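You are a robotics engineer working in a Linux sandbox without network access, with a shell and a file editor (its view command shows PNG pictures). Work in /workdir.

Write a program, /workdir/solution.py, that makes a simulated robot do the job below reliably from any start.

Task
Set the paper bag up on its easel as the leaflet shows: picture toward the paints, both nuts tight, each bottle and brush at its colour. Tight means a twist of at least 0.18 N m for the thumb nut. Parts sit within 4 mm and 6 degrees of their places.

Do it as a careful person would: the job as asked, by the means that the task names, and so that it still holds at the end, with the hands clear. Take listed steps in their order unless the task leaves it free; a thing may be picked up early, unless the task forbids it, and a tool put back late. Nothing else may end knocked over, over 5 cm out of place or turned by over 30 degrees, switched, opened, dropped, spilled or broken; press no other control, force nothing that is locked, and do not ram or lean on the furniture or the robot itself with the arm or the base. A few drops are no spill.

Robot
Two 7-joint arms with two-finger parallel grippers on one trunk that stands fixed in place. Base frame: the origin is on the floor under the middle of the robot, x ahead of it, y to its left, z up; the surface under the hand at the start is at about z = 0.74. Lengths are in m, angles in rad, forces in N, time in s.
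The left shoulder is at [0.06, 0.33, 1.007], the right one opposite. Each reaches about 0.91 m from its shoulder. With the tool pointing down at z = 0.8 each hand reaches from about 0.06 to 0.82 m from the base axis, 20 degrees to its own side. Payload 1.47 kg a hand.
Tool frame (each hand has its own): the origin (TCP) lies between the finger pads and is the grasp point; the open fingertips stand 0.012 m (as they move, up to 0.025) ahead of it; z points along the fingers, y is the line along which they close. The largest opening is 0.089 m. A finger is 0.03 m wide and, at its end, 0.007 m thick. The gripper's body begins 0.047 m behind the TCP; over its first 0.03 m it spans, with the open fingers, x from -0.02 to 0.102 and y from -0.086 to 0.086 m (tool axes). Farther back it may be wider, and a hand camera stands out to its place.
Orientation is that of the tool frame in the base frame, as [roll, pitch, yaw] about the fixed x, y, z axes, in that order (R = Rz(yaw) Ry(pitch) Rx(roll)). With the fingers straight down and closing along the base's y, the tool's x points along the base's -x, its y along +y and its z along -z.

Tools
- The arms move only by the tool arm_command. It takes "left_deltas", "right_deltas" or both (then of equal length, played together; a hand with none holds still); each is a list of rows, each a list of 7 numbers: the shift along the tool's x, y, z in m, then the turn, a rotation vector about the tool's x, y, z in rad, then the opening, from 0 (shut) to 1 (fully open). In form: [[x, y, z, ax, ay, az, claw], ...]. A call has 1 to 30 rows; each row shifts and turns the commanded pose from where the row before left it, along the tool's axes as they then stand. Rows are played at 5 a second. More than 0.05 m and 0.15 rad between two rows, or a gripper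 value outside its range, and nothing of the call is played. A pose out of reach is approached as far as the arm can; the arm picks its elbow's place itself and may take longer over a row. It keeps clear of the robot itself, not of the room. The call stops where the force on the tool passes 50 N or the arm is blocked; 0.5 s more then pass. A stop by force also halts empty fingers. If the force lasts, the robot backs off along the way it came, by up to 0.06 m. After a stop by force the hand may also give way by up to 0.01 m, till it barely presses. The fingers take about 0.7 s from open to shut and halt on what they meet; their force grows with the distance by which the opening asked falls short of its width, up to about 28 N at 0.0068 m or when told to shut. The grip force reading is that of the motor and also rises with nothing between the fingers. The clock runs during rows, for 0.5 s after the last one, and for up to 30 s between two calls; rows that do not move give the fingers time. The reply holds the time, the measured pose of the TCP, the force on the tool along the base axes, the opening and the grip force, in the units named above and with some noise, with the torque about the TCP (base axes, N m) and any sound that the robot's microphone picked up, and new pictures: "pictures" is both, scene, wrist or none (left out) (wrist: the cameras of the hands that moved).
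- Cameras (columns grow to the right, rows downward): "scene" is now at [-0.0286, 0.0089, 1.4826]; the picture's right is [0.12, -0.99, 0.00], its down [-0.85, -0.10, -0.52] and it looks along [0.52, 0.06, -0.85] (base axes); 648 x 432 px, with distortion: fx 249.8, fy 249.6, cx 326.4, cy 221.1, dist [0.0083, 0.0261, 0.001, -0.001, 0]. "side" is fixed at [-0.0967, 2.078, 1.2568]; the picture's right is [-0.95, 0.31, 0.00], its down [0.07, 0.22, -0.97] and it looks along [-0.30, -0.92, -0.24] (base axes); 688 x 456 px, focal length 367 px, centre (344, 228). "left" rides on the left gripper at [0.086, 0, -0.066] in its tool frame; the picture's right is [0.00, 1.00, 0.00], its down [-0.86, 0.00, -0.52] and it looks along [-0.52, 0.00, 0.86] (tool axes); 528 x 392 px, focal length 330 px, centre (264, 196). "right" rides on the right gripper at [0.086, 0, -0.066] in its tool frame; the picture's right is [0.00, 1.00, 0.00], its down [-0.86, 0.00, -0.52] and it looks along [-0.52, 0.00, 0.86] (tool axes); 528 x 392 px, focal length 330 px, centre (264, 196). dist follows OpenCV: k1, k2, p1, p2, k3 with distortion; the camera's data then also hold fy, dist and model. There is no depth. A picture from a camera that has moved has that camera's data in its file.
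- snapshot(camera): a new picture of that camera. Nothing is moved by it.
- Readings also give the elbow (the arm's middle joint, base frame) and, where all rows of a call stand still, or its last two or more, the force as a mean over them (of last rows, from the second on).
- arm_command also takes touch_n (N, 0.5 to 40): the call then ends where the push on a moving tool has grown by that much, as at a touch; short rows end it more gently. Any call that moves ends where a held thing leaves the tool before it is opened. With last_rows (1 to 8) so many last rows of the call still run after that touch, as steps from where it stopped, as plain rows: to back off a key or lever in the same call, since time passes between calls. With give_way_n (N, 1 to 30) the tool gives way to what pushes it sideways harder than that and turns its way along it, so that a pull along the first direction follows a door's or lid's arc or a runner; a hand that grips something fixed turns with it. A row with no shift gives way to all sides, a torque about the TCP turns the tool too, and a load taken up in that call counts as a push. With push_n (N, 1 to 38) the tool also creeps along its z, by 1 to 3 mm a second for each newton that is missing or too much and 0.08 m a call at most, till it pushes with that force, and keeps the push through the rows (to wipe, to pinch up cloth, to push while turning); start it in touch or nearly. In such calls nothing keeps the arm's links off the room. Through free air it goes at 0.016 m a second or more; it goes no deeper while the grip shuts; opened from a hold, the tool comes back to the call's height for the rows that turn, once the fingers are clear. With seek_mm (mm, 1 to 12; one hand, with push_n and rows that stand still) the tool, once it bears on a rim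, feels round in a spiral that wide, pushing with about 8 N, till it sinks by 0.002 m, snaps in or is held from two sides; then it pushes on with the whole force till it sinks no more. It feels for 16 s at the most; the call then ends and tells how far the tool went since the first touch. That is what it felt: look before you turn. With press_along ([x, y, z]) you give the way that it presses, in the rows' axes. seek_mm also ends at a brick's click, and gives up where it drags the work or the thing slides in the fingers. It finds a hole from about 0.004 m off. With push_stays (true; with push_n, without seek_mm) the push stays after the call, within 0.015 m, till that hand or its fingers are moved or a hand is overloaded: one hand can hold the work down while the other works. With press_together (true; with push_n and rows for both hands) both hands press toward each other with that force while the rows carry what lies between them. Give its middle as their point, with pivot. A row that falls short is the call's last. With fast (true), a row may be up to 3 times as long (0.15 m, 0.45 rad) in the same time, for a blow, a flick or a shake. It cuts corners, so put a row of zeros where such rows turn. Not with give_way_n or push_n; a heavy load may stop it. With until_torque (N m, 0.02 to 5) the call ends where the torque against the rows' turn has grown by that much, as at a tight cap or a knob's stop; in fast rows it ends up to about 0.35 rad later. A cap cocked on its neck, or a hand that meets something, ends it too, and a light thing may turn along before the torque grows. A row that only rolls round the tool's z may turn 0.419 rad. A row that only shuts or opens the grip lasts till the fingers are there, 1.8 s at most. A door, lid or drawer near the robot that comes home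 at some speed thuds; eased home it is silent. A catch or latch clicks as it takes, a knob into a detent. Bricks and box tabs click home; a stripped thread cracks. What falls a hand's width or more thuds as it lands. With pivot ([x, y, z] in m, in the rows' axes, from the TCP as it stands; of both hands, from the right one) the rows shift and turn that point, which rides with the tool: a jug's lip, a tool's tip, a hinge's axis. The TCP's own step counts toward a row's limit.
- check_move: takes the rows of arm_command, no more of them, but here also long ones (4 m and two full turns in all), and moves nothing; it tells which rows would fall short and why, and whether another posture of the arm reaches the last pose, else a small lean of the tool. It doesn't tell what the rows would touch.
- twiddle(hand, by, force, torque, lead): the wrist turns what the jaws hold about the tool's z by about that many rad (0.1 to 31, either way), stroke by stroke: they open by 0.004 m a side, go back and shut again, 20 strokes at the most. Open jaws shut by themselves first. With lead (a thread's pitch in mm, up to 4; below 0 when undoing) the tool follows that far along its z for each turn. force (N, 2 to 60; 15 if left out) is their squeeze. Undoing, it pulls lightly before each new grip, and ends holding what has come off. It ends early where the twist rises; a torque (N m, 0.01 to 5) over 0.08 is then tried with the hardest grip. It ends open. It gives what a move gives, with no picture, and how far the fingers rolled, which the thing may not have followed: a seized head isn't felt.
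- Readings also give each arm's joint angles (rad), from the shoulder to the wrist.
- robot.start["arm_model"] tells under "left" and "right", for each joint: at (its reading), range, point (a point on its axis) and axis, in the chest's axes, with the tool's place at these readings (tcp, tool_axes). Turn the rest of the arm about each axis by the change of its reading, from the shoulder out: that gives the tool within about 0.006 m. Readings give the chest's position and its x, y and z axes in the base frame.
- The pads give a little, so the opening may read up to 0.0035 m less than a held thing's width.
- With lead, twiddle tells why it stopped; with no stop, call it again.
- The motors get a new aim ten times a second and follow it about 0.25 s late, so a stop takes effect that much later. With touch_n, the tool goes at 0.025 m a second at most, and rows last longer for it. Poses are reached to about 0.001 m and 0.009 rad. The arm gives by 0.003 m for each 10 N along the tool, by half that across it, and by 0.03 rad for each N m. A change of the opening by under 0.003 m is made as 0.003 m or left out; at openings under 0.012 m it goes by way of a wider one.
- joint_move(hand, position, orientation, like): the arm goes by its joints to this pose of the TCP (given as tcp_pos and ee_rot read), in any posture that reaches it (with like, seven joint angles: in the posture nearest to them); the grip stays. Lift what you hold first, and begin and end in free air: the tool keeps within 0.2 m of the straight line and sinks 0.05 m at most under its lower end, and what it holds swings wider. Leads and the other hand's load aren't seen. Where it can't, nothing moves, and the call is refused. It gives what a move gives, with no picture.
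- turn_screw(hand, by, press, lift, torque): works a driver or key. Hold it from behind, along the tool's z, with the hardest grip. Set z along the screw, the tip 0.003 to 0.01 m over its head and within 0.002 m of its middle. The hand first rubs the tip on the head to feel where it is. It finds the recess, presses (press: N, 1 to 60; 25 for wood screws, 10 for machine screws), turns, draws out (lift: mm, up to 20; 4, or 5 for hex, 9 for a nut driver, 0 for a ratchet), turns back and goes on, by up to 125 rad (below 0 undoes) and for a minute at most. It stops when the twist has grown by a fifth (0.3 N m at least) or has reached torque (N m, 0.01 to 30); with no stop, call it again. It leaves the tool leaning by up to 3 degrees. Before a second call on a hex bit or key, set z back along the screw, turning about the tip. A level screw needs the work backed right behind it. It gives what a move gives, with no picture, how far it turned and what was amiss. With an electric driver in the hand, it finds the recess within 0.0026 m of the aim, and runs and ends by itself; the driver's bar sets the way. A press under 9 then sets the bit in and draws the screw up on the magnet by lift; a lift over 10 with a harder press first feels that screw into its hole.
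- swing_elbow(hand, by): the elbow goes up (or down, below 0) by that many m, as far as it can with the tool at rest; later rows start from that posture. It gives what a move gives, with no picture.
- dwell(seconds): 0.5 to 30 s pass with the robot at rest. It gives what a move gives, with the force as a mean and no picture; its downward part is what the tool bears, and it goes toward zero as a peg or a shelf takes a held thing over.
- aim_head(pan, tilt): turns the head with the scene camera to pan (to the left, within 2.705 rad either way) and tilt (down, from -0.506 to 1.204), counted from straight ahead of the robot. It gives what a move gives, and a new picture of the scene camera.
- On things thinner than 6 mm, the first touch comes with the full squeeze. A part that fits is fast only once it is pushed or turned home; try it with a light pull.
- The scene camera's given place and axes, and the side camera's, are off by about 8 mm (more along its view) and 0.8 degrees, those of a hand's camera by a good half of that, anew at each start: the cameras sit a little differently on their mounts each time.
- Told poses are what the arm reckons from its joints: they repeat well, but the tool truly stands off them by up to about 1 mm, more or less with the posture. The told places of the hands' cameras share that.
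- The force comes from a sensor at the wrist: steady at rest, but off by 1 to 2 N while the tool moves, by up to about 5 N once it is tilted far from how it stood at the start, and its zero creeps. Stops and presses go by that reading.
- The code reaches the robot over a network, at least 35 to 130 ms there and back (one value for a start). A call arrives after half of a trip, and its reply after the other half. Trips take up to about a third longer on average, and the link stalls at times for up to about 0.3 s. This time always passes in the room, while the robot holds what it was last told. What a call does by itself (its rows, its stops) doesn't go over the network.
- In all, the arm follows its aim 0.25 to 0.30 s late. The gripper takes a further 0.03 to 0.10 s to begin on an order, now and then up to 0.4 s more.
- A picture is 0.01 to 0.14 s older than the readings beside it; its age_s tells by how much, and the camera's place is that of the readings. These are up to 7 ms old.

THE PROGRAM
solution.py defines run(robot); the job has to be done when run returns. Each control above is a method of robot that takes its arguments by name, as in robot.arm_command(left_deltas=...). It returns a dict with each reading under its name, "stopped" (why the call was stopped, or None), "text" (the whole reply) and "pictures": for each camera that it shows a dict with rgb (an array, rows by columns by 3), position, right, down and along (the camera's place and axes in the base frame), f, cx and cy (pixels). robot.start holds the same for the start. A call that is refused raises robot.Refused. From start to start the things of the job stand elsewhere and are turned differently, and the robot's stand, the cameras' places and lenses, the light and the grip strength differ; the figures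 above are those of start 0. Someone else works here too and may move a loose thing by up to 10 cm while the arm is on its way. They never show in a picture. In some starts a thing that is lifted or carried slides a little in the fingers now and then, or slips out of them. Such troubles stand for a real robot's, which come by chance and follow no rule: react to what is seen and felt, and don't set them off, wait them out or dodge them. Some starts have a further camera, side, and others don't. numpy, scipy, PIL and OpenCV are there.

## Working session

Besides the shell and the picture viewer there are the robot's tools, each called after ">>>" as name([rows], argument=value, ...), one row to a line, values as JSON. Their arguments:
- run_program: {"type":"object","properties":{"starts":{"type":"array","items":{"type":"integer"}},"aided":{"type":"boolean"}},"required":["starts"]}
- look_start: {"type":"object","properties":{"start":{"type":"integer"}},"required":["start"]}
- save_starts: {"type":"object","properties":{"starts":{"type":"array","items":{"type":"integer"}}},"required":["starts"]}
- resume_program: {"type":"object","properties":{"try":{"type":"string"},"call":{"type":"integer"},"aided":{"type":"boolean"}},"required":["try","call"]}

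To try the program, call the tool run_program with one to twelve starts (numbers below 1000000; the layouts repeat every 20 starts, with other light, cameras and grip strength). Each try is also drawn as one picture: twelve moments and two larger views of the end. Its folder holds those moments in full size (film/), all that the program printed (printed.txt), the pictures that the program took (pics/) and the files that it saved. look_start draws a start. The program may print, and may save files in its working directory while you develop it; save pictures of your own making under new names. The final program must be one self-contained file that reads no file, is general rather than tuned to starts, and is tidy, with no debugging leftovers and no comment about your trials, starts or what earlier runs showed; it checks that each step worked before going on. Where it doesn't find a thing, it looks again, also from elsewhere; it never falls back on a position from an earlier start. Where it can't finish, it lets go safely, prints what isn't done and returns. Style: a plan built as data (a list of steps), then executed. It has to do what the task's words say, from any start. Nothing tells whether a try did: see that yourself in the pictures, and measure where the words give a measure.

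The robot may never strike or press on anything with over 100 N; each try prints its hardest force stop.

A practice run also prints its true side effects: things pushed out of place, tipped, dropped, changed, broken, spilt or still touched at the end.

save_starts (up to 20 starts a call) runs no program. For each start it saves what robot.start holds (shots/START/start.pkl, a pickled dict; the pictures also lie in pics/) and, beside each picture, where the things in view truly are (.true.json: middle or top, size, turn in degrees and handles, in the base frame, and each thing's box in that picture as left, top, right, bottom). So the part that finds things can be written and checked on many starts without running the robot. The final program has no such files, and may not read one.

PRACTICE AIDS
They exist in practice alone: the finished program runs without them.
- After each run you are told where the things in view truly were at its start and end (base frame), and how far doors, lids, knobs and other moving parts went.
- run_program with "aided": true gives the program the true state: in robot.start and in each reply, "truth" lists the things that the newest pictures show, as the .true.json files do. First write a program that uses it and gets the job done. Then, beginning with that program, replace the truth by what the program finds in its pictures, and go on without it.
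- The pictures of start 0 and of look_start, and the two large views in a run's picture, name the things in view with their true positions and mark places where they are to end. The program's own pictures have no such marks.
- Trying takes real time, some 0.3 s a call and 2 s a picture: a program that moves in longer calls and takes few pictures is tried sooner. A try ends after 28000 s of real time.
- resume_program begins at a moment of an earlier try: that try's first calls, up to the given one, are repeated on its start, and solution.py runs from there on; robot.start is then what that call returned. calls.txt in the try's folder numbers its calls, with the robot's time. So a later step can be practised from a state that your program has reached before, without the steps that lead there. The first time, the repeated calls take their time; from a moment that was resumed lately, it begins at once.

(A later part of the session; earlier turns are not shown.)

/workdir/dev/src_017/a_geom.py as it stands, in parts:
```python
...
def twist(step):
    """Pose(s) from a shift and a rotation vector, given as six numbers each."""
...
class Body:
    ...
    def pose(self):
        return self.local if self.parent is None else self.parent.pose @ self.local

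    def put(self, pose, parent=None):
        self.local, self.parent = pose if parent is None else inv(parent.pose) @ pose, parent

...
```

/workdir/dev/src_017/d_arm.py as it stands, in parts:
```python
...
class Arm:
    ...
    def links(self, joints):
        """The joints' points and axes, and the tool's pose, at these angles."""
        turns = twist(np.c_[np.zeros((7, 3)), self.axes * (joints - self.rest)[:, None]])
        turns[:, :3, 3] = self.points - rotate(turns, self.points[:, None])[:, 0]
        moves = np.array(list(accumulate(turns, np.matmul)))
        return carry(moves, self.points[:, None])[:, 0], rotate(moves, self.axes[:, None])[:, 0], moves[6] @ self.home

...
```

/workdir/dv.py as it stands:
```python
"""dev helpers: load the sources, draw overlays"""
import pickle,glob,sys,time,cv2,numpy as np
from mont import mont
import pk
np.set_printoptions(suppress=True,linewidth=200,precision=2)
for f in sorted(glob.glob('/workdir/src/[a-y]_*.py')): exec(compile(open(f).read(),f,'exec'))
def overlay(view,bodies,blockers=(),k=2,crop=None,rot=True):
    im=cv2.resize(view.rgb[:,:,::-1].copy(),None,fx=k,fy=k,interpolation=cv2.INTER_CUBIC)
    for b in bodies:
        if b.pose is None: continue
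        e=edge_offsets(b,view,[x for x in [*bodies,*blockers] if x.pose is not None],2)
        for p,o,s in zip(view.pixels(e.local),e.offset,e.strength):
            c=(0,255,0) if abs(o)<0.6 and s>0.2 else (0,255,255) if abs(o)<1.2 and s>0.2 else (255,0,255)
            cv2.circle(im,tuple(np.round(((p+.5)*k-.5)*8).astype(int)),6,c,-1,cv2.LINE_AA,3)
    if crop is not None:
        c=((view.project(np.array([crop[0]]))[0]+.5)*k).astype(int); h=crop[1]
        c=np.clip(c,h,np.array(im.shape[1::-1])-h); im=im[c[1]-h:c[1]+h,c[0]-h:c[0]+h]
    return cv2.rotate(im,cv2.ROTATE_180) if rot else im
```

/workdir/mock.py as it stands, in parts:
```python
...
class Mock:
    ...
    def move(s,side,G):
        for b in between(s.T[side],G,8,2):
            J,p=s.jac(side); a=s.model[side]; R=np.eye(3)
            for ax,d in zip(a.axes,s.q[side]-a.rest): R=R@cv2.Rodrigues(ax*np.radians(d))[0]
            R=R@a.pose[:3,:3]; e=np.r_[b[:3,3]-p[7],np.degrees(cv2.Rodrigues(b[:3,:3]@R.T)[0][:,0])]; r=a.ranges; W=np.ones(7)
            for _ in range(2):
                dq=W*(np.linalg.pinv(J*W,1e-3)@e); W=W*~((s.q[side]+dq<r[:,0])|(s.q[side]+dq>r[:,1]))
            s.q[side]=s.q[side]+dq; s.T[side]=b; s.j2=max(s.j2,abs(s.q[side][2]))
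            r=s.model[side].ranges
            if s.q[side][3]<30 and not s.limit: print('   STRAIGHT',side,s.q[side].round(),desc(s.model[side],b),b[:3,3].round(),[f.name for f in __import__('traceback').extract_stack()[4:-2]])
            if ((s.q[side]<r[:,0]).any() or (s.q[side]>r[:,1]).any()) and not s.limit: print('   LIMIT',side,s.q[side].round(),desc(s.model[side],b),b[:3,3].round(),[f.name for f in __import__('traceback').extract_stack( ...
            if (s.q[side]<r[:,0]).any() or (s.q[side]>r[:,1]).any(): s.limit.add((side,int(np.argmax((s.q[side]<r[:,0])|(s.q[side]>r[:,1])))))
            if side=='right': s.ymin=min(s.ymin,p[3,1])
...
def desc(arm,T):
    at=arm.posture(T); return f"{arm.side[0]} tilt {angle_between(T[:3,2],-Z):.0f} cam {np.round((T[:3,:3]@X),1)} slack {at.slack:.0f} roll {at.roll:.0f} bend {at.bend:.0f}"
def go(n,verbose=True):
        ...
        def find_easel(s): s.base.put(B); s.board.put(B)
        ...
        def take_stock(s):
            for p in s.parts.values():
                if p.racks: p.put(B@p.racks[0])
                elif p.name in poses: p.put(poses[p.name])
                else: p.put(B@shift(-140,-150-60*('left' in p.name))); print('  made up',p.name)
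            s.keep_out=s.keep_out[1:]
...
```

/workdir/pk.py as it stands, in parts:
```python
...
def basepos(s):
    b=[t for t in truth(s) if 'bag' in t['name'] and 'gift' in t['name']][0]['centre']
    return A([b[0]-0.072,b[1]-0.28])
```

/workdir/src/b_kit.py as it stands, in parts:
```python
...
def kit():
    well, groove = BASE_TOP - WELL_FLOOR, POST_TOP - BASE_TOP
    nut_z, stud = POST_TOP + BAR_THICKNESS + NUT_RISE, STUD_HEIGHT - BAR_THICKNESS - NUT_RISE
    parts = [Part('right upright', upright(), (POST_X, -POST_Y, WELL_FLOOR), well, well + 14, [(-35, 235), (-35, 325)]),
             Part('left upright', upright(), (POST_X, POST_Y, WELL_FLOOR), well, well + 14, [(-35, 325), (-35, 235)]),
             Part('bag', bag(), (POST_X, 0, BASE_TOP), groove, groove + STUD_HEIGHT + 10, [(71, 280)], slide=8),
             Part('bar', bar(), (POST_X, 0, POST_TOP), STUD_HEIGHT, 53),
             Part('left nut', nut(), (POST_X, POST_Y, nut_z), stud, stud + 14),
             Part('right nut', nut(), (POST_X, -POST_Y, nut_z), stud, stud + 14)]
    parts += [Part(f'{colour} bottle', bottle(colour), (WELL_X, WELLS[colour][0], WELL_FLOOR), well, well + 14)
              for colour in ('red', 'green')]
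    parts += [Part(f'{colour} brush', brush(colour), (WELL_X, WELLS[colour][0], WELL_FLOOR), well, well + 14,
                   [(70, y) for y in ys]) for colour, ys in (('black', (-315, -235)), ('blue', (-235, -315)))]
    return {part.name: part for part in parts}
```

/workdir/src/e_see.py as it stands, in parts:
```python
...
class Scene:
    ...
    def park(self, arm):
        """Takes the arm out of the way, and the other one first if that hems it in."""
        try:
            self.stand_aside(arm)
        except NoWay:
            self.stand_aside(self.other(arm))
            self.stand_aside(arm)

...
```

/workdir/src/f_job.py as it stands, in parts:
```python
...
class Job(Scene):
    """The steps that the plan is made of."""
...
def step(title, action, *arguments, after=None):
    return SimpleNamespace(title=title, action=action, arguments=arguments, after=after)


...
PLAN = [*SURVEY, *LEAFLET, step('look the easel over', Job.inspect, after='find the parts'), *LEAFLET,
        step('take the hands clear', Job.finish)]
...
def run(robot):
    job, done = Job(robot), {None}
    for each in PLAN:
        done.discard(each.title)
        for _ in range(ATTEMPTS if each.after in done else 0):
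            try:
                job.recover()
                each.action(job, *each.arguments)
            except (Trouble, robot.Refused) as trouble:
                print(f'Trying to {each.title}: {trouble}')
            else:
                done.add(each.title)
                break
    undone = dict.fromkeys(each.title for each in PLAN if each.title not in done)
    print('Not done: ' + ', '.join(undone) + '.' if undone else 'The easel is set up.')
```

```bash
cd /workdir && python - <<'EOF'
from mock import *
r=Mock(0); a=r.model['left']; print(a.ranges.round()); print(a.rest.round(), desc(a,a.pose)); print(a.points.round()); print(a.axes.round(2))
for j6 in (-40,-10,0,20,50,72,100,140,180):
    q=a.rest.copy(); q[5]=j6; T=a.links(q)[2]; print(j6,desc(a,T),T[:3,2].round(2),T[:3,3].round())
EOF
```

```text
[[-175.  175.]
 [-116.  118.]
 [-175.  175.]
 [  -3.  181.]
 [-175.  175.]
 [ -95.  178.]
 [-175.  175.]]
[  39.  -15.  -14.  122.   -4.   73. -153.] l tilt 0 cam [-1. -0. -0.] slack 225 roll -157 bend 72
[[  60.  330. 1007.]
 [  60.  330. 1007.]
 [   1.  378. 1290.]
 [  48.  357. 1303.]
 [ 363.  204. 1275.]
 [ 363.  204. 1275.]
 [ 431.  170. 1178.]]
[[ 0.    0.   -1.  ]
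 [ 0.63  0.77  0.  ]
 [ 0.2  -0.16 -0.97]
 [ 0.43  0.9  -0.06]
 [-0.85  0.43  0.3 ]
 [ 0.45  0.89 -0.  ]
 [-0.    0.    1.  ]]
-40 l tilt 113 cam [ 0.1 -0.6 -0.8] slack 163 roll 45 bend -17 [ 0.82 -0.41  0.39] [ 540.  116. 1440.]
-10 l tilt 83 cam [-0.3 -0.4 -0.9] slack 226 roll -156 bend 11 [ 0.89 -0.45 -0.13] [ 590.   90. 1319.]
0 l tilt 73 cam [-0.4 -0.3 -0.9] slack 210 roll -118 bend 11 [ 0.85 -0.43 -0.3 ] [ 594.   89. 1274.]
20 l tilt 53 cam [-0.7 -0.2 -0.7] slack 226 roll -159 bend 20 [ 0.71 -0.36 -0.61] [ 579.   96. 1186.]
50 l tilt 23 cam [-0.9 -0.  -0.3] slack 226 roll -157 bend 50 [ 0.35 -0.17 -0.92] [ 511.  130. 1076.]
72 l tilt 1 cam [-1. -0. -0.] slack 225 roll -157 bend 72 [ 0.01 -0.01 -1.  ] [ 433.  169. 1029.]
100 l tilt 27 cam [-0.9 -0.   0.4] slack 225 roll -157 bend -100 [-0.41  0.21 -0.89] [ 322.  225. 1021.]
140 l tilt 67 cam [-0.5 -0.2  0.8] slack 226 roll -160 bend -140 [-0.82  0.41 -0.39] [ 186.  293. 1110.]
180 l tilt 107 cam [ 0.  -0.5  0.9] slack 278 roll 121 bend 166 [-0.85  0.43  0.3 ] [ 132.  320. 1276.]
```

```bash
cd /workdir && cat > t52.py <<'EOF'
"""mock recovery of a dropped part: t52.py verbose name layouts cases"""
import mock,io,contextlib
from mock import *
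CASES={'bag':[[19.2,221,36.3,2,-98.5,2.3],[28.6,217,24.5,-.3,-90.1,-.4],[-22.7,294.3,30,-29.6,-94.4,-33.7],[12.8,166,25.7,-78.9,-63,-78.5],[12.1,269,24.8,-3.5,90.1,3.5],
 [-117.6,182.7,20.1,57.8,-83,75.3],[48.4,271,24.7,0,-90,.2],[92.7,289,24.5,16.7,-88.7,16.6],[53,143.5,25.9,-63.3,73.3,62.7],[23.6,280,32.8,-.7,-95.7,-1],[-69,121.7,34,-54.7,80,51.3]]}
verbose,name=int(sys.argv[1]),sys.argv[2]
plan=list(PLAN)
for n in eval(sys.argv[3]):
    res=''
    for c in eval(sys.argv[4]) if len(sys.argv)>4 else range(len(CASES[name])):
        def setup(j):
            j.find_easel(); j.take_stock()
            for nm in('right upright','left upright'): p=j.parts[nm]; p.put(j.base.pose@p.place,j.base); p.seated=True
            p=j.parts[name]; p.put(j.base.pose@twist(CASES[name][c])); p.last=p.pose
            for a in j.arms: j.park(a)
        mock.Job.setup=setup
        PLAN[:]=[step('s',setup),step('i',Job.install,name,after='s'),step('f',Job.finish)]
        out=io.StringIO()
        with contextlib.redirect_stdout(out): go(n)
        o=out.getvalue(); ok='is set up' in o; res+=(str(o.count(': pick')) if ok else '-')+('L' if 'LIMIT' in o or 'STRAIGHT' in o else ' ')
        if verbose>1 or verbose and not ok: print('\n'.join(l[:150] for l in dict.fromkeys(o.split('\n')) if 'watch' not in l))
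    print(n,pk.basepos(n),res,flush=True)
EOF
(timeout 550 python t52.py 0 bag "[0,1,2,7,9]" > /tmp/o1 2>&1 & timeout 550 python t52.py 0 bag "[11,13,18,3,5]" > /tmp/o2 2>&1; wait); cat /tmp/o1 /tmp/o2 | tail -20
```

```text
/workdir/src/d_arm.py:161: UserWarning: Gimbal lock detected. Setting third angle to zero since it is not possible to uniquely determine all angles.
  reply = self.robot.arm_command(**{f'{self.side}_deltas': self.rows(some)}, **until)
/workdir/src/d_arm.py:248: UserWarning: Gimbal lock detected. Setting third angle to zero since it is not possible to uniquely determine all angles.
  return self.follow(pieces, planes)
/workdir/src/d_arm.py:128: UserWarning: Gimbal lock detected. Setting third angle to zero since it is not possible to uniquely determine all angles.
  return self.read(self.robot.joint_move(
0 [0.43 0.05] - - - - - - - - 1 - 1 
1 [ 0.58 -0.1 ] - - - - - - - - - - - 
/workdir/src/e_see.py:103: UserWarning: Gimbal lock detected. Setting third angle to zero since it is not possible to uniquely determine all angles.
  return arm.travel(pose, planes)
2 [ 0.53 -0.1 ] 2 2 2 - 1 2 2 2 1 2 1 
7 [ 0.68 -0.05] - - - - - - - - - - - 
9 [ 0.48 -0.1 ] 2 2 2 - 1 2 2 2 1 2 1 
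/workdir/src/d_arm.py:161: UserWarning: Gimbal lock detected. Setting third angle to zero since it is not possible to uniquely determine all angles.
  reply = self.robot.arm_command(**{f'{self.side}_deltas': self.rows(some)}, **until)
11 [ 0.48 -0.05] - 2 - - - 2 2 2 1 2 1 
13 [ 0.63 -0.  ] - - - - - - - - - - - 
18 [0.58 0.1 ] - - - - - - - - - - - 
3 [0.53 0.05] - - - - - - - - - - - 
5 [0.58 0.05] - - - - - - - - - - - 
```

```bash
cd /workdir && ls && wc -l src/*.py && cat src/a_geom.py src/b_kit.py
```

```text
build.sh
dev
dims.py
dump.py
dv.py
e1.py
e2.py
e3.py
e4.py
ed.py
lg.py
mock.py
mont.py
pics
pk.py
runs
shots
solution.py
src
start0
t1.py
t10.py
t11.py
t12.py
t13.py
t14.py
t15.py
t16.py
t17.py
t18.py
t19.py
t2.py
t20.py
t21.py
t22.py
t23.py
t24.py
t25.py
t26.py
t27.py
t28.py
t29.py
t3.py
t30.py
t31.py
t32.py
t33.py
t34.py
t35.py
t36.py
t37.py
t38.py
t39.py
t4.py
t40.py
t41.py
t42.py
t44.py
t45.py
t46.py
t47.py
t48.py
t49.py
t5.py
t50.py
t51.py
t52.py
t6.py
t7.py
t8.py
t9.py
v
   251 src/a_geom.py
   220 src/b_kit.py
   300 src/c_vision.py
   264 src/d_arm.py
   440 src/e_see.py
   487 src/f_job.py
   130 src/z_debug.py
  2092 total
"""Sets the paper bag up on its easel as the leaflet shows.

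Every part has a small rigid model.  The models are fitted to the hand cameras'
pictures, grips and paths are chosen against them, and each part is seated by
sight and touch and checked afterwards.  Lengths are in mm, angles in degrees,
poses are 4x4 matrices in the robot's base frame.
"""
from contextlib import suppress
from copy import copy
from functools import cache, cached_property
from itertools import accumulate, chain, combinations, cycle, islice, pairwise, product
from types import SimpleNamespace

import cv2
import numpy as np
from numpy.linalg import inv, norm
from scipy.spatial.transform import Rotation

EYE = np.eye(4)
X, Y, Z = np.eye(3)
RANDOM = np.random.default_rng(0)


class Trouble(Exception):
    """A step did not go as planned."""


class NoWay(Trouble):
    """An arm cannot get to where it was to go; it stands in free air."""


# ------------------------------------------------------------------ geometry

def twist(step):
    """Pose(s) from a shift and a rotation vector, given as six numbers each."""
    step = np.asarray(step, float)
    pose = np.tile(EYE, step.shape[:-1] + (1, 1))
    turns = Rotation.from_rotvec(step[..., 3:].reshape(-1, 3), degrees=True)
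    pose[..., :3, :3] = turns.as_matrix().reshape(step.shape[:-1] + (3, 3))
    pose[..., :3, 3] = step[..., :3]
    return pose


def untwist(pose):
    turns = Rotation.from_matrix(pose[..., :3, :3].reshape(-1, 3, 3)).as_rotvec(degrees=True)
    return np.concatenate([pose[..., :3, 3], turns.reshape(pose.shape[:-2] + (3,))], -1)


def shift(x=0.0, y=0.0, z=0.0):
    return twist([x, y, z, 0, 0, 0])


def raised(pose, height):
    return shift(z=height) @ pose


def turn(axis, angle):
    return twist([0, 0, 0, *(axis * angle)])


def rotate(pose, vectors):
    return np.asarray(vectors) @ np.swapaxes(pose[..., :3, :3], -1, -2)


def carry(pose, points):
    return rotate(pose, points) + pose[..., None, :3, 3]


def unit(vectors):
    return vectors / np.maximum(norm(vectors, axis=-1, keepdims=True), 1e-9)


def dot(a, b):
    return np.einsum('...i,...i', a, b)


def angle_between(a, b):
    return np.degrees(np.arccos(np.clip(dot(unit(a), unit(b)), -1, 1)))


def heading(pose):
    return np.degrees(np.arctan2(pose[1, 0] - pose[0, 1], pose[0, 0] + pose[1, 1]))


def levelled(pose):
    return shift(*pose[:3, 3]) @ turn(Z, heading(pose))


def ring(diameter, sides, at=(0, 0)):
    angles = (np.arange(sides) + 0.5) * 2 * np.pi / sides
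    return np.c_[np.cos(angles), np.sin(angles)] * diameter / 2 + at


def oblong(xs, ys):
    return np.array([(xs[0], ys[0]), (xs[1], ys[0]), (xs[1], ys[1]), (xs[0], ys[1])], float)


def span(size, middle=0.0):
    return middle - size / 2, middle + size / 2


def edge(a, b, face, other_face=None, smooth=False):
    """Samples along an edge: point, step, both faces' normals, and if it shows as an outline only."""
    a, b = np.asarray(a, float), np.asarray(b, float)
    count = max(1, round(norm(b - a) / 3))
    points = a + (np.arange(count)[:, None] + 0.5) / count * (b - a)
    rest = np.r_[(b - a) / count, face, face if other_face is None else other_face, smooth]
    return np.c_[points, np.tile(rest, (count, 1))]


def loop(outline, z, face=Z, frame=EYE):
    """Edge samples round a hole or a mark in a flat face."""
    corners = carry(frame, np.c_[outline, np.full(len(outline), z)])
    return np.vstack([edge(a, b, rotate(frame, face)) for a, b in zip(corners, np.roll(corners, -1, 0))])


def band(diameter, z):
    """Edge samples round a drum, where its colour changes."""
    corners = ring(diameter, 24)
    return np.vstack([edge((*a, z), (*b, z), unit(np.r_[a + b, 0])) for a, b in zip(corners, np.roll(corners, -1, 0))])


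class Prism:
    """A convex solid: an outline drawn out along frame's z, with its planes, edges and painted skin."""

    def __init__(self, outline, zs, colour=None, drawn=True, smooth=False, rims=True, taper=1, frame=EYE):
        self.colour, self.drawn = colour, drawn
        low, high = (carry(frame, np.c_[outline * scale, np.full(len(outline), z)]) for z, scale in zip(zs, (1, taper)))
        self.corners, up = np.vstack([low, high]), frame[:3, 2]
        sides = np.roll(low, -1, 0) - low
        normals = unit(np.cross(sides, up))
        faces = np.vstack([normals[np.linspace(0, len(low), 8, endpoint=False).astype(int)], up, -up])
        self.planes = np.c_[faces, -(self.corners @ faces.T).max(0)]
        self.planes[:8, 3] *= 0.965 if smooth else 1
        edges, self.patches = [], []
        for a, b, side, normal, before in zip(low, high, sides, normals, np.roll(normals, 1, 0)):
            edges.append(edge(a, b, normal, before, smooth))
            self.patches.append((a, side, b - a, normal, 1))
            for corner, step, middle, out in ((a, side, low.mean(0), -up), (b, side * taper, high.mean(0), up)):
                edges += [edge(corner, corner + step, normal, out)] * rims
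                self.patches.append((middle, corner - middle, corner + step - middle, out, 0.5))
        self.edges = np.vstack(edges)

    def skin(self, count):
        """Evenly scattered surface samples: point, normal, area."""
        areas = np.array([share * norm(np.cross(u, v)) for _, u, v, _, share in self.patches])
        rows = []
        for k, i in enumerate(np.searchsorted(np.cumsum(areas), (np.arange(count) + 0.5) / count * areas.sum())):
            a, u, v, normal, share = self.patches[i]
            s, t = (0.5 + k * np.array([0.7549, 0.5698])) % 1
            if share < 1 and s + t > 1:
                s, t = 1 - s, 1 - t
            rows.append(np.r_[a + s * u + t * v, normal, areas.sum() / count])
        return np.array(rows)


def box(xs, ys, zs, colour=None, drawn=True):
    return Prism(oblong(xs, ys), zs, colour, drawn=drawn)


def drum(diameter, zs, colour=None, **looks):
    return Prism(ring(diameter, 24), zs, colour, smooth=True, **looks)


class Shape:
    """Prisms that make up one rigid thing, with the further edges and the paint on their faces."""

    def __init__(self, prisms, lines=(), paint=()):
        self.planes = np.array([prism.planes for prism in prisms])
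        self.corners = np.vstack([prism.corners for prism in prisms])
        self.middle = (self.corners.min(0) + self.corners.max(0)) / 2
        self.rims = np.vstack([prism.edges[::3, :3] for prism in prisms] + [self.corners])
        self.edges = np.vstack([np.zeros((0, 13)), *lines])
        self.skins = [(coat.colour, bare(coat.skin(40), self.planes)) for coat in paint]
        for k, prism in enumerate(prisms):
            others, edges = np.delete(self.planes, k, 0), prism.edges
            for out, back in ((6, 9), (9, 6)):
                beside = edges[:, :3] + 0.3 * edges[:, out:out + 3] - 0.1 * edges[:, back:back + 3]
                edges = edges[(gaps(others, beside) > 0).all(-1)]
            if prism.drawn:
                self.edges = np.vstack([self.edges, edges])
            if prism.colour:
                self.skins.append((prism.colour, bare(prism.skin(120 // len(prisms) + 30), others)))


def gaps(planes, points):
    """How far each point is outside each solid."""
    flat, widest = points.reshape(-1, 3), -np.inf
    for face in np.swapaxes(planes, 0, 1):
        widest = np.maximum(widest, flat @ face[:, :3].T + face[:, 3])
    return widest.reshape(points.shape[:-1] + (len(planes),))


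def bare(skin, planes):
    """The skin samples that none of the solids covers."""
    return skin[(gaps(planes, skin[:, :3] + 0.3 * skin[:, 3:6]) > 0).all(-1)]


def clearance(balls, radii, planes):
    """The least distance to the solids, for each set of balls; anything over 60 counts as 60."""
    least = np.full(len(balls), 60.0)
    for first in range(0, len(balls), 24):
        some = balls[first:first + 24]
        bounds = np.array(list(product(*zip(some.min((0, 1)), some.max((0, 1))))))
        near = planes[(planes[..., :3] @ bounds.T + planes[..., 3:]).min(-1).max(-1) < 60 + radii.max()]
        if len(near):
            apart = gaps(near.astype(np.float32), some.astype(np.float32)).min(-1) - radii
            least[first:first + 24] = np.minimum(apart.min(-1), 60)
    return least


def entry(planes, origin, points):
    """The share of the way from origin to each point at which it first enters a solid from outside."""
    first = np.full(len(points), np.inf)
    for solid in planes:
        start = solid[:, :3] @ origin + solid[:, 3]
        if start.max() < 0:
            continue
        rate = solid[:, :3] @ (points - origin).T + 1e-9
        shares = -start[:, None] / rate
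        enter = np.where(rate < 0, shares, 0).max(0)
        first = np.where((enter < np.where(rate > 0, shares, np.inf).min(0)) & (enter < first), enter, first)
    return first


class Body:
    """A shape at a pose, which rides on its parent if it has one.  local is None while it is not found."""

    def __init__(self, shape, local=None, parent=None):
        self.shape, self.local, self.parent = shape, local, parent

    @property
    def pose(self):
        return self.local if self.parent is None else self.parent.pose @ self.local

    def put(self, pose, parent=None):
        self.local, self.parent = pose if parent is None else inv(parent.pose) @ pose, parent

    @property
    def planes(self):
        return self.shape.planes @ inv(self.pose)

    @property
    def middle(self):
        return carry(self.pose, self.shape.middle)[0]


def planes_of(bodies):
    return np.concatenate([np.zeros((0, 10, 4))] + [body.planes for body in bodies])


# ------------------------------------------------------------------ the hand

DOWN = np.diag([-1.0, 1, -1, 1])
LENS = shift(86, 0, -66) @ turn(Y, -31.2) @ turn(Z, 90)
WIDE_OPEN = 89


def fingertip(opening):
    """How far the fingertips stand ahead of the tool's point."""
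    return np.sqrt(55 ** 2 - (opening / 2 - 9) ** 2) - 29.9


@cache
def hand(opening):
    """The gripper as boxes, and the same filled with balls for measuring clearances."""
    tip, pad = fingertip(opening), opening / 2
    finger = [(15, 0, 6.5, -14, 0), (15, 0, 13, -48, -14), (15, 3, 23, -68, -42), (8, 15, 45, -92, -58)]
    boxes = [((-x, x), sorted([side * (pad + inner), side * (pad + outer)]), (tip + back, tip + front))
             for x, inner, outer, back, front in finger for side in (1, -1)]
    boxes += [(span(46), span(100), (-80, -47)), (span(74), span(104), (-150, -80)),
              ((-60, -37), span(40), (-120, -80)), ((72, 114), span(28), (-100, -60)),
              ((37, 85), span(12), (-135, -90)), (span(84), span(84), (-290, -150))]
    balls = []
    for limits in np.array(boxes, float):
        sizes = limits[:, 1] - limits[:, 0]
        radius = min(sizes.min() / 2, 25)
        counts = np.ceil((sizes - 2 * radius) / max(1.3 * radius, 7)).astype(int) + 1
        steps = [np.linspace(low + radius, high - radius, count) for (low, high), count in zip(limits, counts)]
        balls += [(*centre, radius) for centre in product(*steps)] + [(*corner, 0) for corner in product(*limits)]
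    return SimpleNamespace(shape=Shape([box(*limits, drawn=False) for limits in boxes]), balls=np.array(balls))


def hand_clearance(tools, opening, planes, step=1):
    balls = hand(round(opening)).balls[::step]
    return clearance(carry(tools, balls[:, :3]), balls[:, 3], planes)


def grips_on(shape, width, spots, yaws, pitches, depths, sides=(0,), play=8, lying=False, feel=0):
    """The ways to hold a shape: the tool's pose in its frame, the jaws' width, their play, and a cost.

    depths tell how far the fingertips go past a spot; for a lying shape, how far their lowest corner goes below it.
    feel tells how much further they go on by touch, where there is room.
    """
    ways = np.array(list(product(range(len(spots)), yaws, pitches, depths, sides)), float)
    spot, none = np.array(spots, float)[ways[:, 0].astype(int)], np.zeros(len(ways))
    if lying:
        slant = np.radians(ways[:, 2])
        ways[:, 3] = (ways[:, 3] - abs((15 - ways[:, 4] * np.sign(slant)) * np.cos(slant))) / abs(np.sin(slant))
    tools = (twist(np.c_[spot, none, none, ways[:, 1]]) @ twist(np.c_[none, none, none, none, -ways[:, 2], none])
             @ DOWN @ twist(np.c_[ways[:, 4], none, ways[:, 3] - fingertip(width), none, none, none]))
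    pad = np.array(list(product(np.arange(-14, 15, 2), [width / 2 - 1], fingertip(width) - np.arange(0.5, 38, 1))))
    area = 2.0 * (gaps(shape.planes, carry(tools, pad)).min(-1) < 0).sum(-1)
    fit = (area >= (8 if lying else 40)) & (hand_clearance(tools, width + 2 * play, shape.planes) > min(play, 4) - 1)
    cost = 120 / area.clip(25, 200) + norm(spot[:, :2], axis=1) / 60 + abs(ways[:, 4]) / 20 + 4 / play + lying
    return [SimpleNamespace(tool=tool, width=width, play=play, cost=price, lying=lying, feel=feel)
            for tool, price in zip(tools[fit], cost[fit])]


# ------------------------------------------------------------------- the kit
# Each thing has its origin in the middle of its underside, x to the back of the easel and y to the left.

TABLE_HEIGHT, BOARD_THICKNESS, RACK_TOP, RACK_FLOOR = 740, 9, 22, 4
BASE_TOP, WELL_FLOOR, POST_X, POST_Y, WELL_X = 30, 10, 35, 73.5, -35
POST_HEIGHT, STUD_HEIGHT, BAR_THICKNESS, NUT_HEIGHT, NUT_RISE = 191, 21, 10, 14, 6
POST_TOP = WELL_FLOOR + POST_HEIGHT
WELLS = {'red': (100, 33.4, (190, 60, 50)), 'green': (40, 33.4, (60, 110, 75)),
         'black': (-55, 13, (60, 60, 60)), 'blue': (-105, 13, (70, 100, 180))}
FACING_FRONT, LYING, TIPPING = turn(Y, -90), turn(Y, 90), [EYE, turn(Y, 30), turn(Y, -30)]
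ALL_ROUND, PITCHES, STEEP = range(0, 360, 30), range(-80, 81, 10), [*range(-90, -39, 10), *range(40, 91, 10)]

BASE_OUTLINE = oblong(span(140), span(270))
BASE_HOLES = [(outline, (110, 80, 50)) for outline in
              [oblong(span(24.8, POST_X), span(24.8, y)) for y in (POST_Y, -POST_Y)]
              + [ring(size, 24, (WELL_X, y)) for y, size, _ in WELLS.values()]]
BASE_MARKS = [(oblong(span(7.9, -62.6), span(23.4, y)), rgb) for y, _, rgb in WELLS.values()]
BASE = Shape([Prism(BASE_OUTLINE, (0, BASE_TOP))], [loop(outline, BASE_TOP) for outline, _ in BASE_HOLES + BASE_MARKS])

BOARD = Shape([box(span(330, -20), span(820), (-BOARD_THICKNESS, 0))])
RACKS = Shape([box(span(50, -35), span(180, 280), (0, RACK_TOP)), box(span(60, 70), span(220, 280), (0, RACK_TOP)),
               box(span(40, 70), span(150, -275), (0, RACK_TOP))],
              [loop(hole, RACK_TOP) for hole in [oblong(span(25, -35), span(25, y)) for y in (235, 325)]
               + [oblong(span(7, 70), span(135, 280)), ring(13, 12, (70, -235)), ring(13, 12, (70, -315))]])
TABLE = Shape([box((-235, 600), span(2000), (-99, -BOARD_THICKNESS), drawn=False)])
KEEP_OUT = [Shape([box(*limits, drawn=False)]) for limits in
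            [((185, 600), (-600, 150), (-9, 270)), ((-20, 600), (465, 900), (-9, 115)),
             ((270, 600), span(2000), (-9, 999)), (span(3000), (-999, -660), (-9, 999))]]
WORK_AREA = Shape([box((-240, 185), (-640, 500), (-15, 260), drawn=False), box((185, 300), (-640, 500), (-15, 45), drawn=False)])
UNKNOWN_ROOM = Shape([box((200, 999), span(2000), (0, 990), drawn=False), box(span(2000), (-999, -560), (0, 2000), drawn=False)])
UNSURVEYED = Shape([box((-235, 185), span(1000), (0, 110), drawn=False)])


class Kind:
    """A kind of part and the ways to hold it.

    rests: how it may come to lie; spares: how it may be put down; yaws: the turns about z that leave it alike;
    flips: whether it has no top; lookalikes: the turns after which it looks much the same without being so.
    """

    def __init__(self, shape, grips, colour, rests, spares, yaws=(0, 180), flips=False, lookalikes=()):
        self.shape, self.grips, self.colour, self.rests, self.spares = shape, grips, colour, np.array(rests), spares
        self.yaws, self.flips, self.round, self.lookalikes = yaws, flips, yaws is ALL_ROUND, lookalikes
        self.size = np.ptp(shape.corners, axis=0)


@cache
def upright():
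    half, groove, top = 11.8, 3.4, POST_HEIGHT
    shape = Shape([box((-half, -groove), span(2 * half), (0, top), 'pine'), box((groove, half), span(2 * half), (0, top), 'pine'),
                   box(span(2 * groove), span(12), (20, top), drawn=False), box(span(2 * groove), span(2 * half), (0, 20)),
                   drum(6, (top, top + STUD_HEIGHT))])
    grips = grips_on(shape, 24, [(0, 0, 175), (0, 0, 150), (0, 0, 110)], range(0, 360, 90), PITCHES, [18])
    for play in (8, 3):
        grips += grips_on(shape, 24, [(0, 0, z) for z in range(175, 0, -31)], range(0, 360, 90), STEEP, [9], play=play, lying=True)
    ends, lying = shift(z=top) @ turn(Y, 180), [LYING @ turn(Z, roll) for roll in range(0, 360, 90)]
    return Kind(shape, grips, 'pine', [EYE, *lying[:2]], lying, lookalikes=[turn(Z, 90), ends, ends @ turn(Z, 90)])


@cache
def bag():
    handle = [(170, -29.5), (190, -29.5), (205, -23), (214, -8), (214, 8), (205, 23), (190, 29.5), (170, 29.5)]
    arc = np.linspace(0, np.pi, 13)
    cords = [loop(np.c_[170 + (42.5 - inset) * np.sin(arc) ** 0.85, (29.3 - inset) * np.cos(arc)], 1.8 * side, side * Z, FACING_FRONT)
             for inset, side in product((0, 2.6), (1, -1))]
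    front = [('pine', span(132), (0, 10)), ('blue', span(119), (10, 20)), ('pine', span(132), (160, 170))]
    front += [(colour, span(6.4, side * y), (10, 160)) for side in (1, -1) for colour, y in (('pine', 63), ('blue', 56.6))]
    shape = Shape([box(span(4.8), span(132.6), (0, 170)), Prism(np.array(handle), span(5), drawn=False, frame=FACING_FRONT)],
                  [loop(oblong((10, 160), span(119.6)), 2.4, frame=FACING_FRONT), *cords],
                  [box((-2.4, -2.3), ys, zs, colour) for colour, ys, zs in front] + [box((2.3, 2.4), span(132), (0, 170), 'kraft')])
    grips = grips_on(shape, 5, [(0, y, 165) for y in (-30, 0, 30)], (90, 270), PITCHES, [14])
    by_handle = grips_on(shape, 5, [(0, y, 204) for y in (-12, 0, 12)], (90, 270), range(-80, 81, 5), [12, 20])
    for grip in by_handle:
        grip.cost += 2.5
    grips += grips_on(shape, 59, [(0, 0, 188)], (0, 180), (-90, 90), [-1], play=3, lying=True, feel=10)
    lying = [LYING, FACING_FRONT]
    return Kind(shape, grips + by_handle, 'blue', [EYE, *lying], lying, yaws=(0,),
                lookalikes=[turn(Z, 180), *(shift(z=170) @ turn(axis, 180) for axis in (X, Y))])


@cache
def bar():
    zs = 0, BAR_THICKNESS
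    shape = Shape([box(xs, span(77), zs, 'teal') for xs in ((-13.9, -6), (6, 13.9))]
                  + [box(span(27.8), ys, zs, 'teal') for ys in ((-98, -38.5), (38.5, 98))],
                  [loop(ring(7.8, 12, (0, y)), z, face) for y in (POST_Y, -POST_Y) for z, face in zip(zs, (-Z, Z))])
    pitches, depths = range(-50, 51, 10), np.arange(-12, 4, 1.5)
    grips = grips_on(shape, 28, [(0, y, 5) for y in (-50, -25, 0, 25, 50)], (90, 270), pitches, depths)
    by_rail = grips_on(shape, 8, [(-10, 0, 5), (10, 0, 5)], (90, 270), pitches, depths, play=2.6)
    return Kind(shape, grips + by_rail, 'teal', [EYE, LYING], TIPPING, flips=True)


@cache
def nut():
    collar = 4
    shape = Shape([drum(27.6, (collar, NUT_HEIGHT), 'ochre'), drum(16, (0, collar), 'ochre')],
                  [loop(ring(6.7, 12), 0, -Z), loop(ring(6.7, 12), NUT_HEIGHT)])
    grips = grips_on(shape, 27, [(0, 0, 7)], ALL_ROUND, range(-60, 61, 10), (-2, 0.5, 3, 5.2), (-7, 0, 7), play=7)
    grips += grips_on(shape, 27, [(0, 0, 9)], (0, 180), range(70, 291, 10), (-1, 1, 3, 6), (-7, -3, 0, 3, 7), play=7)
    rests, spares = ([turn(Y, tilt) for tilt in tilts] for tilts in ((0, 45, 90, 135, 180), (0, 30, 55, 90, 100, 180)))
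    return Kind(shape, grips, 'ochre', rests, spares, yaws=ALL_ROUND, lookalikes=[shift(z=NUT_HEIGHT + collar) @ turn(Y, 180)])


@cache
def bottle(colour):
    size, stripes = 31.7, (1.5, 5.3, 24.3, 40.6, 63.8, 68)
    shape = Shape([drum(25.2, (77.2, 99.8), 'white'), drum(size, (68, 77.2), colour, rims=False, taper=0.86),
                   drum(29, (0, 1.5), drawn=False)]
                  + [drum(size, zs, paint, rims=False) for zs, paint in zip(pairwise(stripes), cycle((colour, 'black')))],
                  [band(size, z) for z in stripes[:-1]] + [band(25.2, 77.6)])
    grips = (grips_on(shape, 25, [(0, 0, 90)], ALL_ROUND, range(-30, 31, 10), [8])
             + grips_on(shape, size, [(0, 0, 60)], ALL_ROUND, PITCHES, [10, 14]))
    grips += grips_on(shape, size, [(0, 0, z) for z in (60, 45, 30, 15)], (0, 180), STEEP, [7], (-7, 0, 7), play=3, lying=True)
    return Kind(shape, grips, colour, [EYE, LYING], [EYE, LYING], yaws=ALL_ROUND)


@cache
def brush(colour):
    shape = Shape([drum(11.4, (0, 85), colour), drum(11.4, (85, 103.5), colour, rims=False, taper=0.91),
                   drum(10.3, (103.5, 129.5), rims=False, taper=0.91), drum(9.2, (129.5, 138), 'rust', rims=False),
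                   drum(9, (138, 150), 'rust', rims=False, taper=0.08)],
                  [band(10.4, 103.5), band(9.4, 129.3)])
    grips = grips_on(shape, 11.4, [(0, 0, 100), (0, 0, 85)], ALL_ROUND, PITCHES, [4, 10])
    for play in (8, 3):
        grips += grips_on(shape, 11.4, [(0, 0, z) for z in range(110, 0, -20)], (0, 180), STEEP, [4], play=play, lying=True)
    return Kind(shape, grips, colour, [EYE, LYING], [LYING], yaws=ALL_ROUND, lookalikes=[shift(z=150) @ turn(Y, 180)])


class Part(Body):
    """A part with its place on the base, the heights over that at which it enters and is clear, and its racks."""

    def __init__(self, name, sort, place, depth, clear, racks=(), slide=20):
        super().__init__(sort.shape)
        self.name, self.kind, self.place, self.depth, self.clear = name, sort, shift(*place), depth, clear
        self.racks, self.slide = [shift(*rack, RACK_FLOOR) for rack in racks], slide
        self.seated = self.tight = self.jammed = False
        self.hold = self.last_seen = None
        self.failed_grips, self.mistaken = [], []

    def lose(self):
        if self.local is not None:
            self.last_seen = self.middle
        self.seated = self.tight = self.jammed = False
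        self.put(None)


def kit():
    well, groove = BASE_TOP - WELL_FLOOR, POST_TOP - BASE_TOP
    nut_z, stud = POST_TOP + BAR_THICKNESS + NUT_RISE, STUD_HEIGHT - BAR_THICKNESS - NUT_RISE
    parts = [Part('right upright', upright(), (POST_X, -POST_Y, WELL_FLOOR), well, well + 14, [(-35, 235), (-35, 325)]),
             Part('left upright', upright(), (POST_X, POST_Y, WELL_FLOOR), well, well + 14, [(-35, 325), (-35, 235)]),
             Part('bag', bag(), (POST_X, 0, BASE_TOP), groove, groove + STUD_HEIGHT + 10, [(71, 280)], slide=8),
             Part('bar', bar(), (POST_X, 0, POST_TOP), STUD_HEIGHT, 53),
             Part('left nut', nut(), (POST_X, POST_Y, nut_z), stud, stud + 14),
             Part('right nut', nut(), (POST_X, -POST_Y, nut_z), stud, stud + 14)]
    parts += [Part(f'{colour} bottle', bottle(colour), (WELL_X, WELLS[colour][0], WELL_FLOOR), well, well + 14)
              for colour in ('red', 'green')]
    parts += [Part(f'{colour} brush', brush(colour), (WELL_X, WELLS[colour][0], WELL_FLOOR), well, well + 14,
                   [(70, y) for y in ys]) for colour, ys in (('black', (-315, -235)), ('blue', (-235, -315)))]
    return {part.name: part for part in parts}
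```

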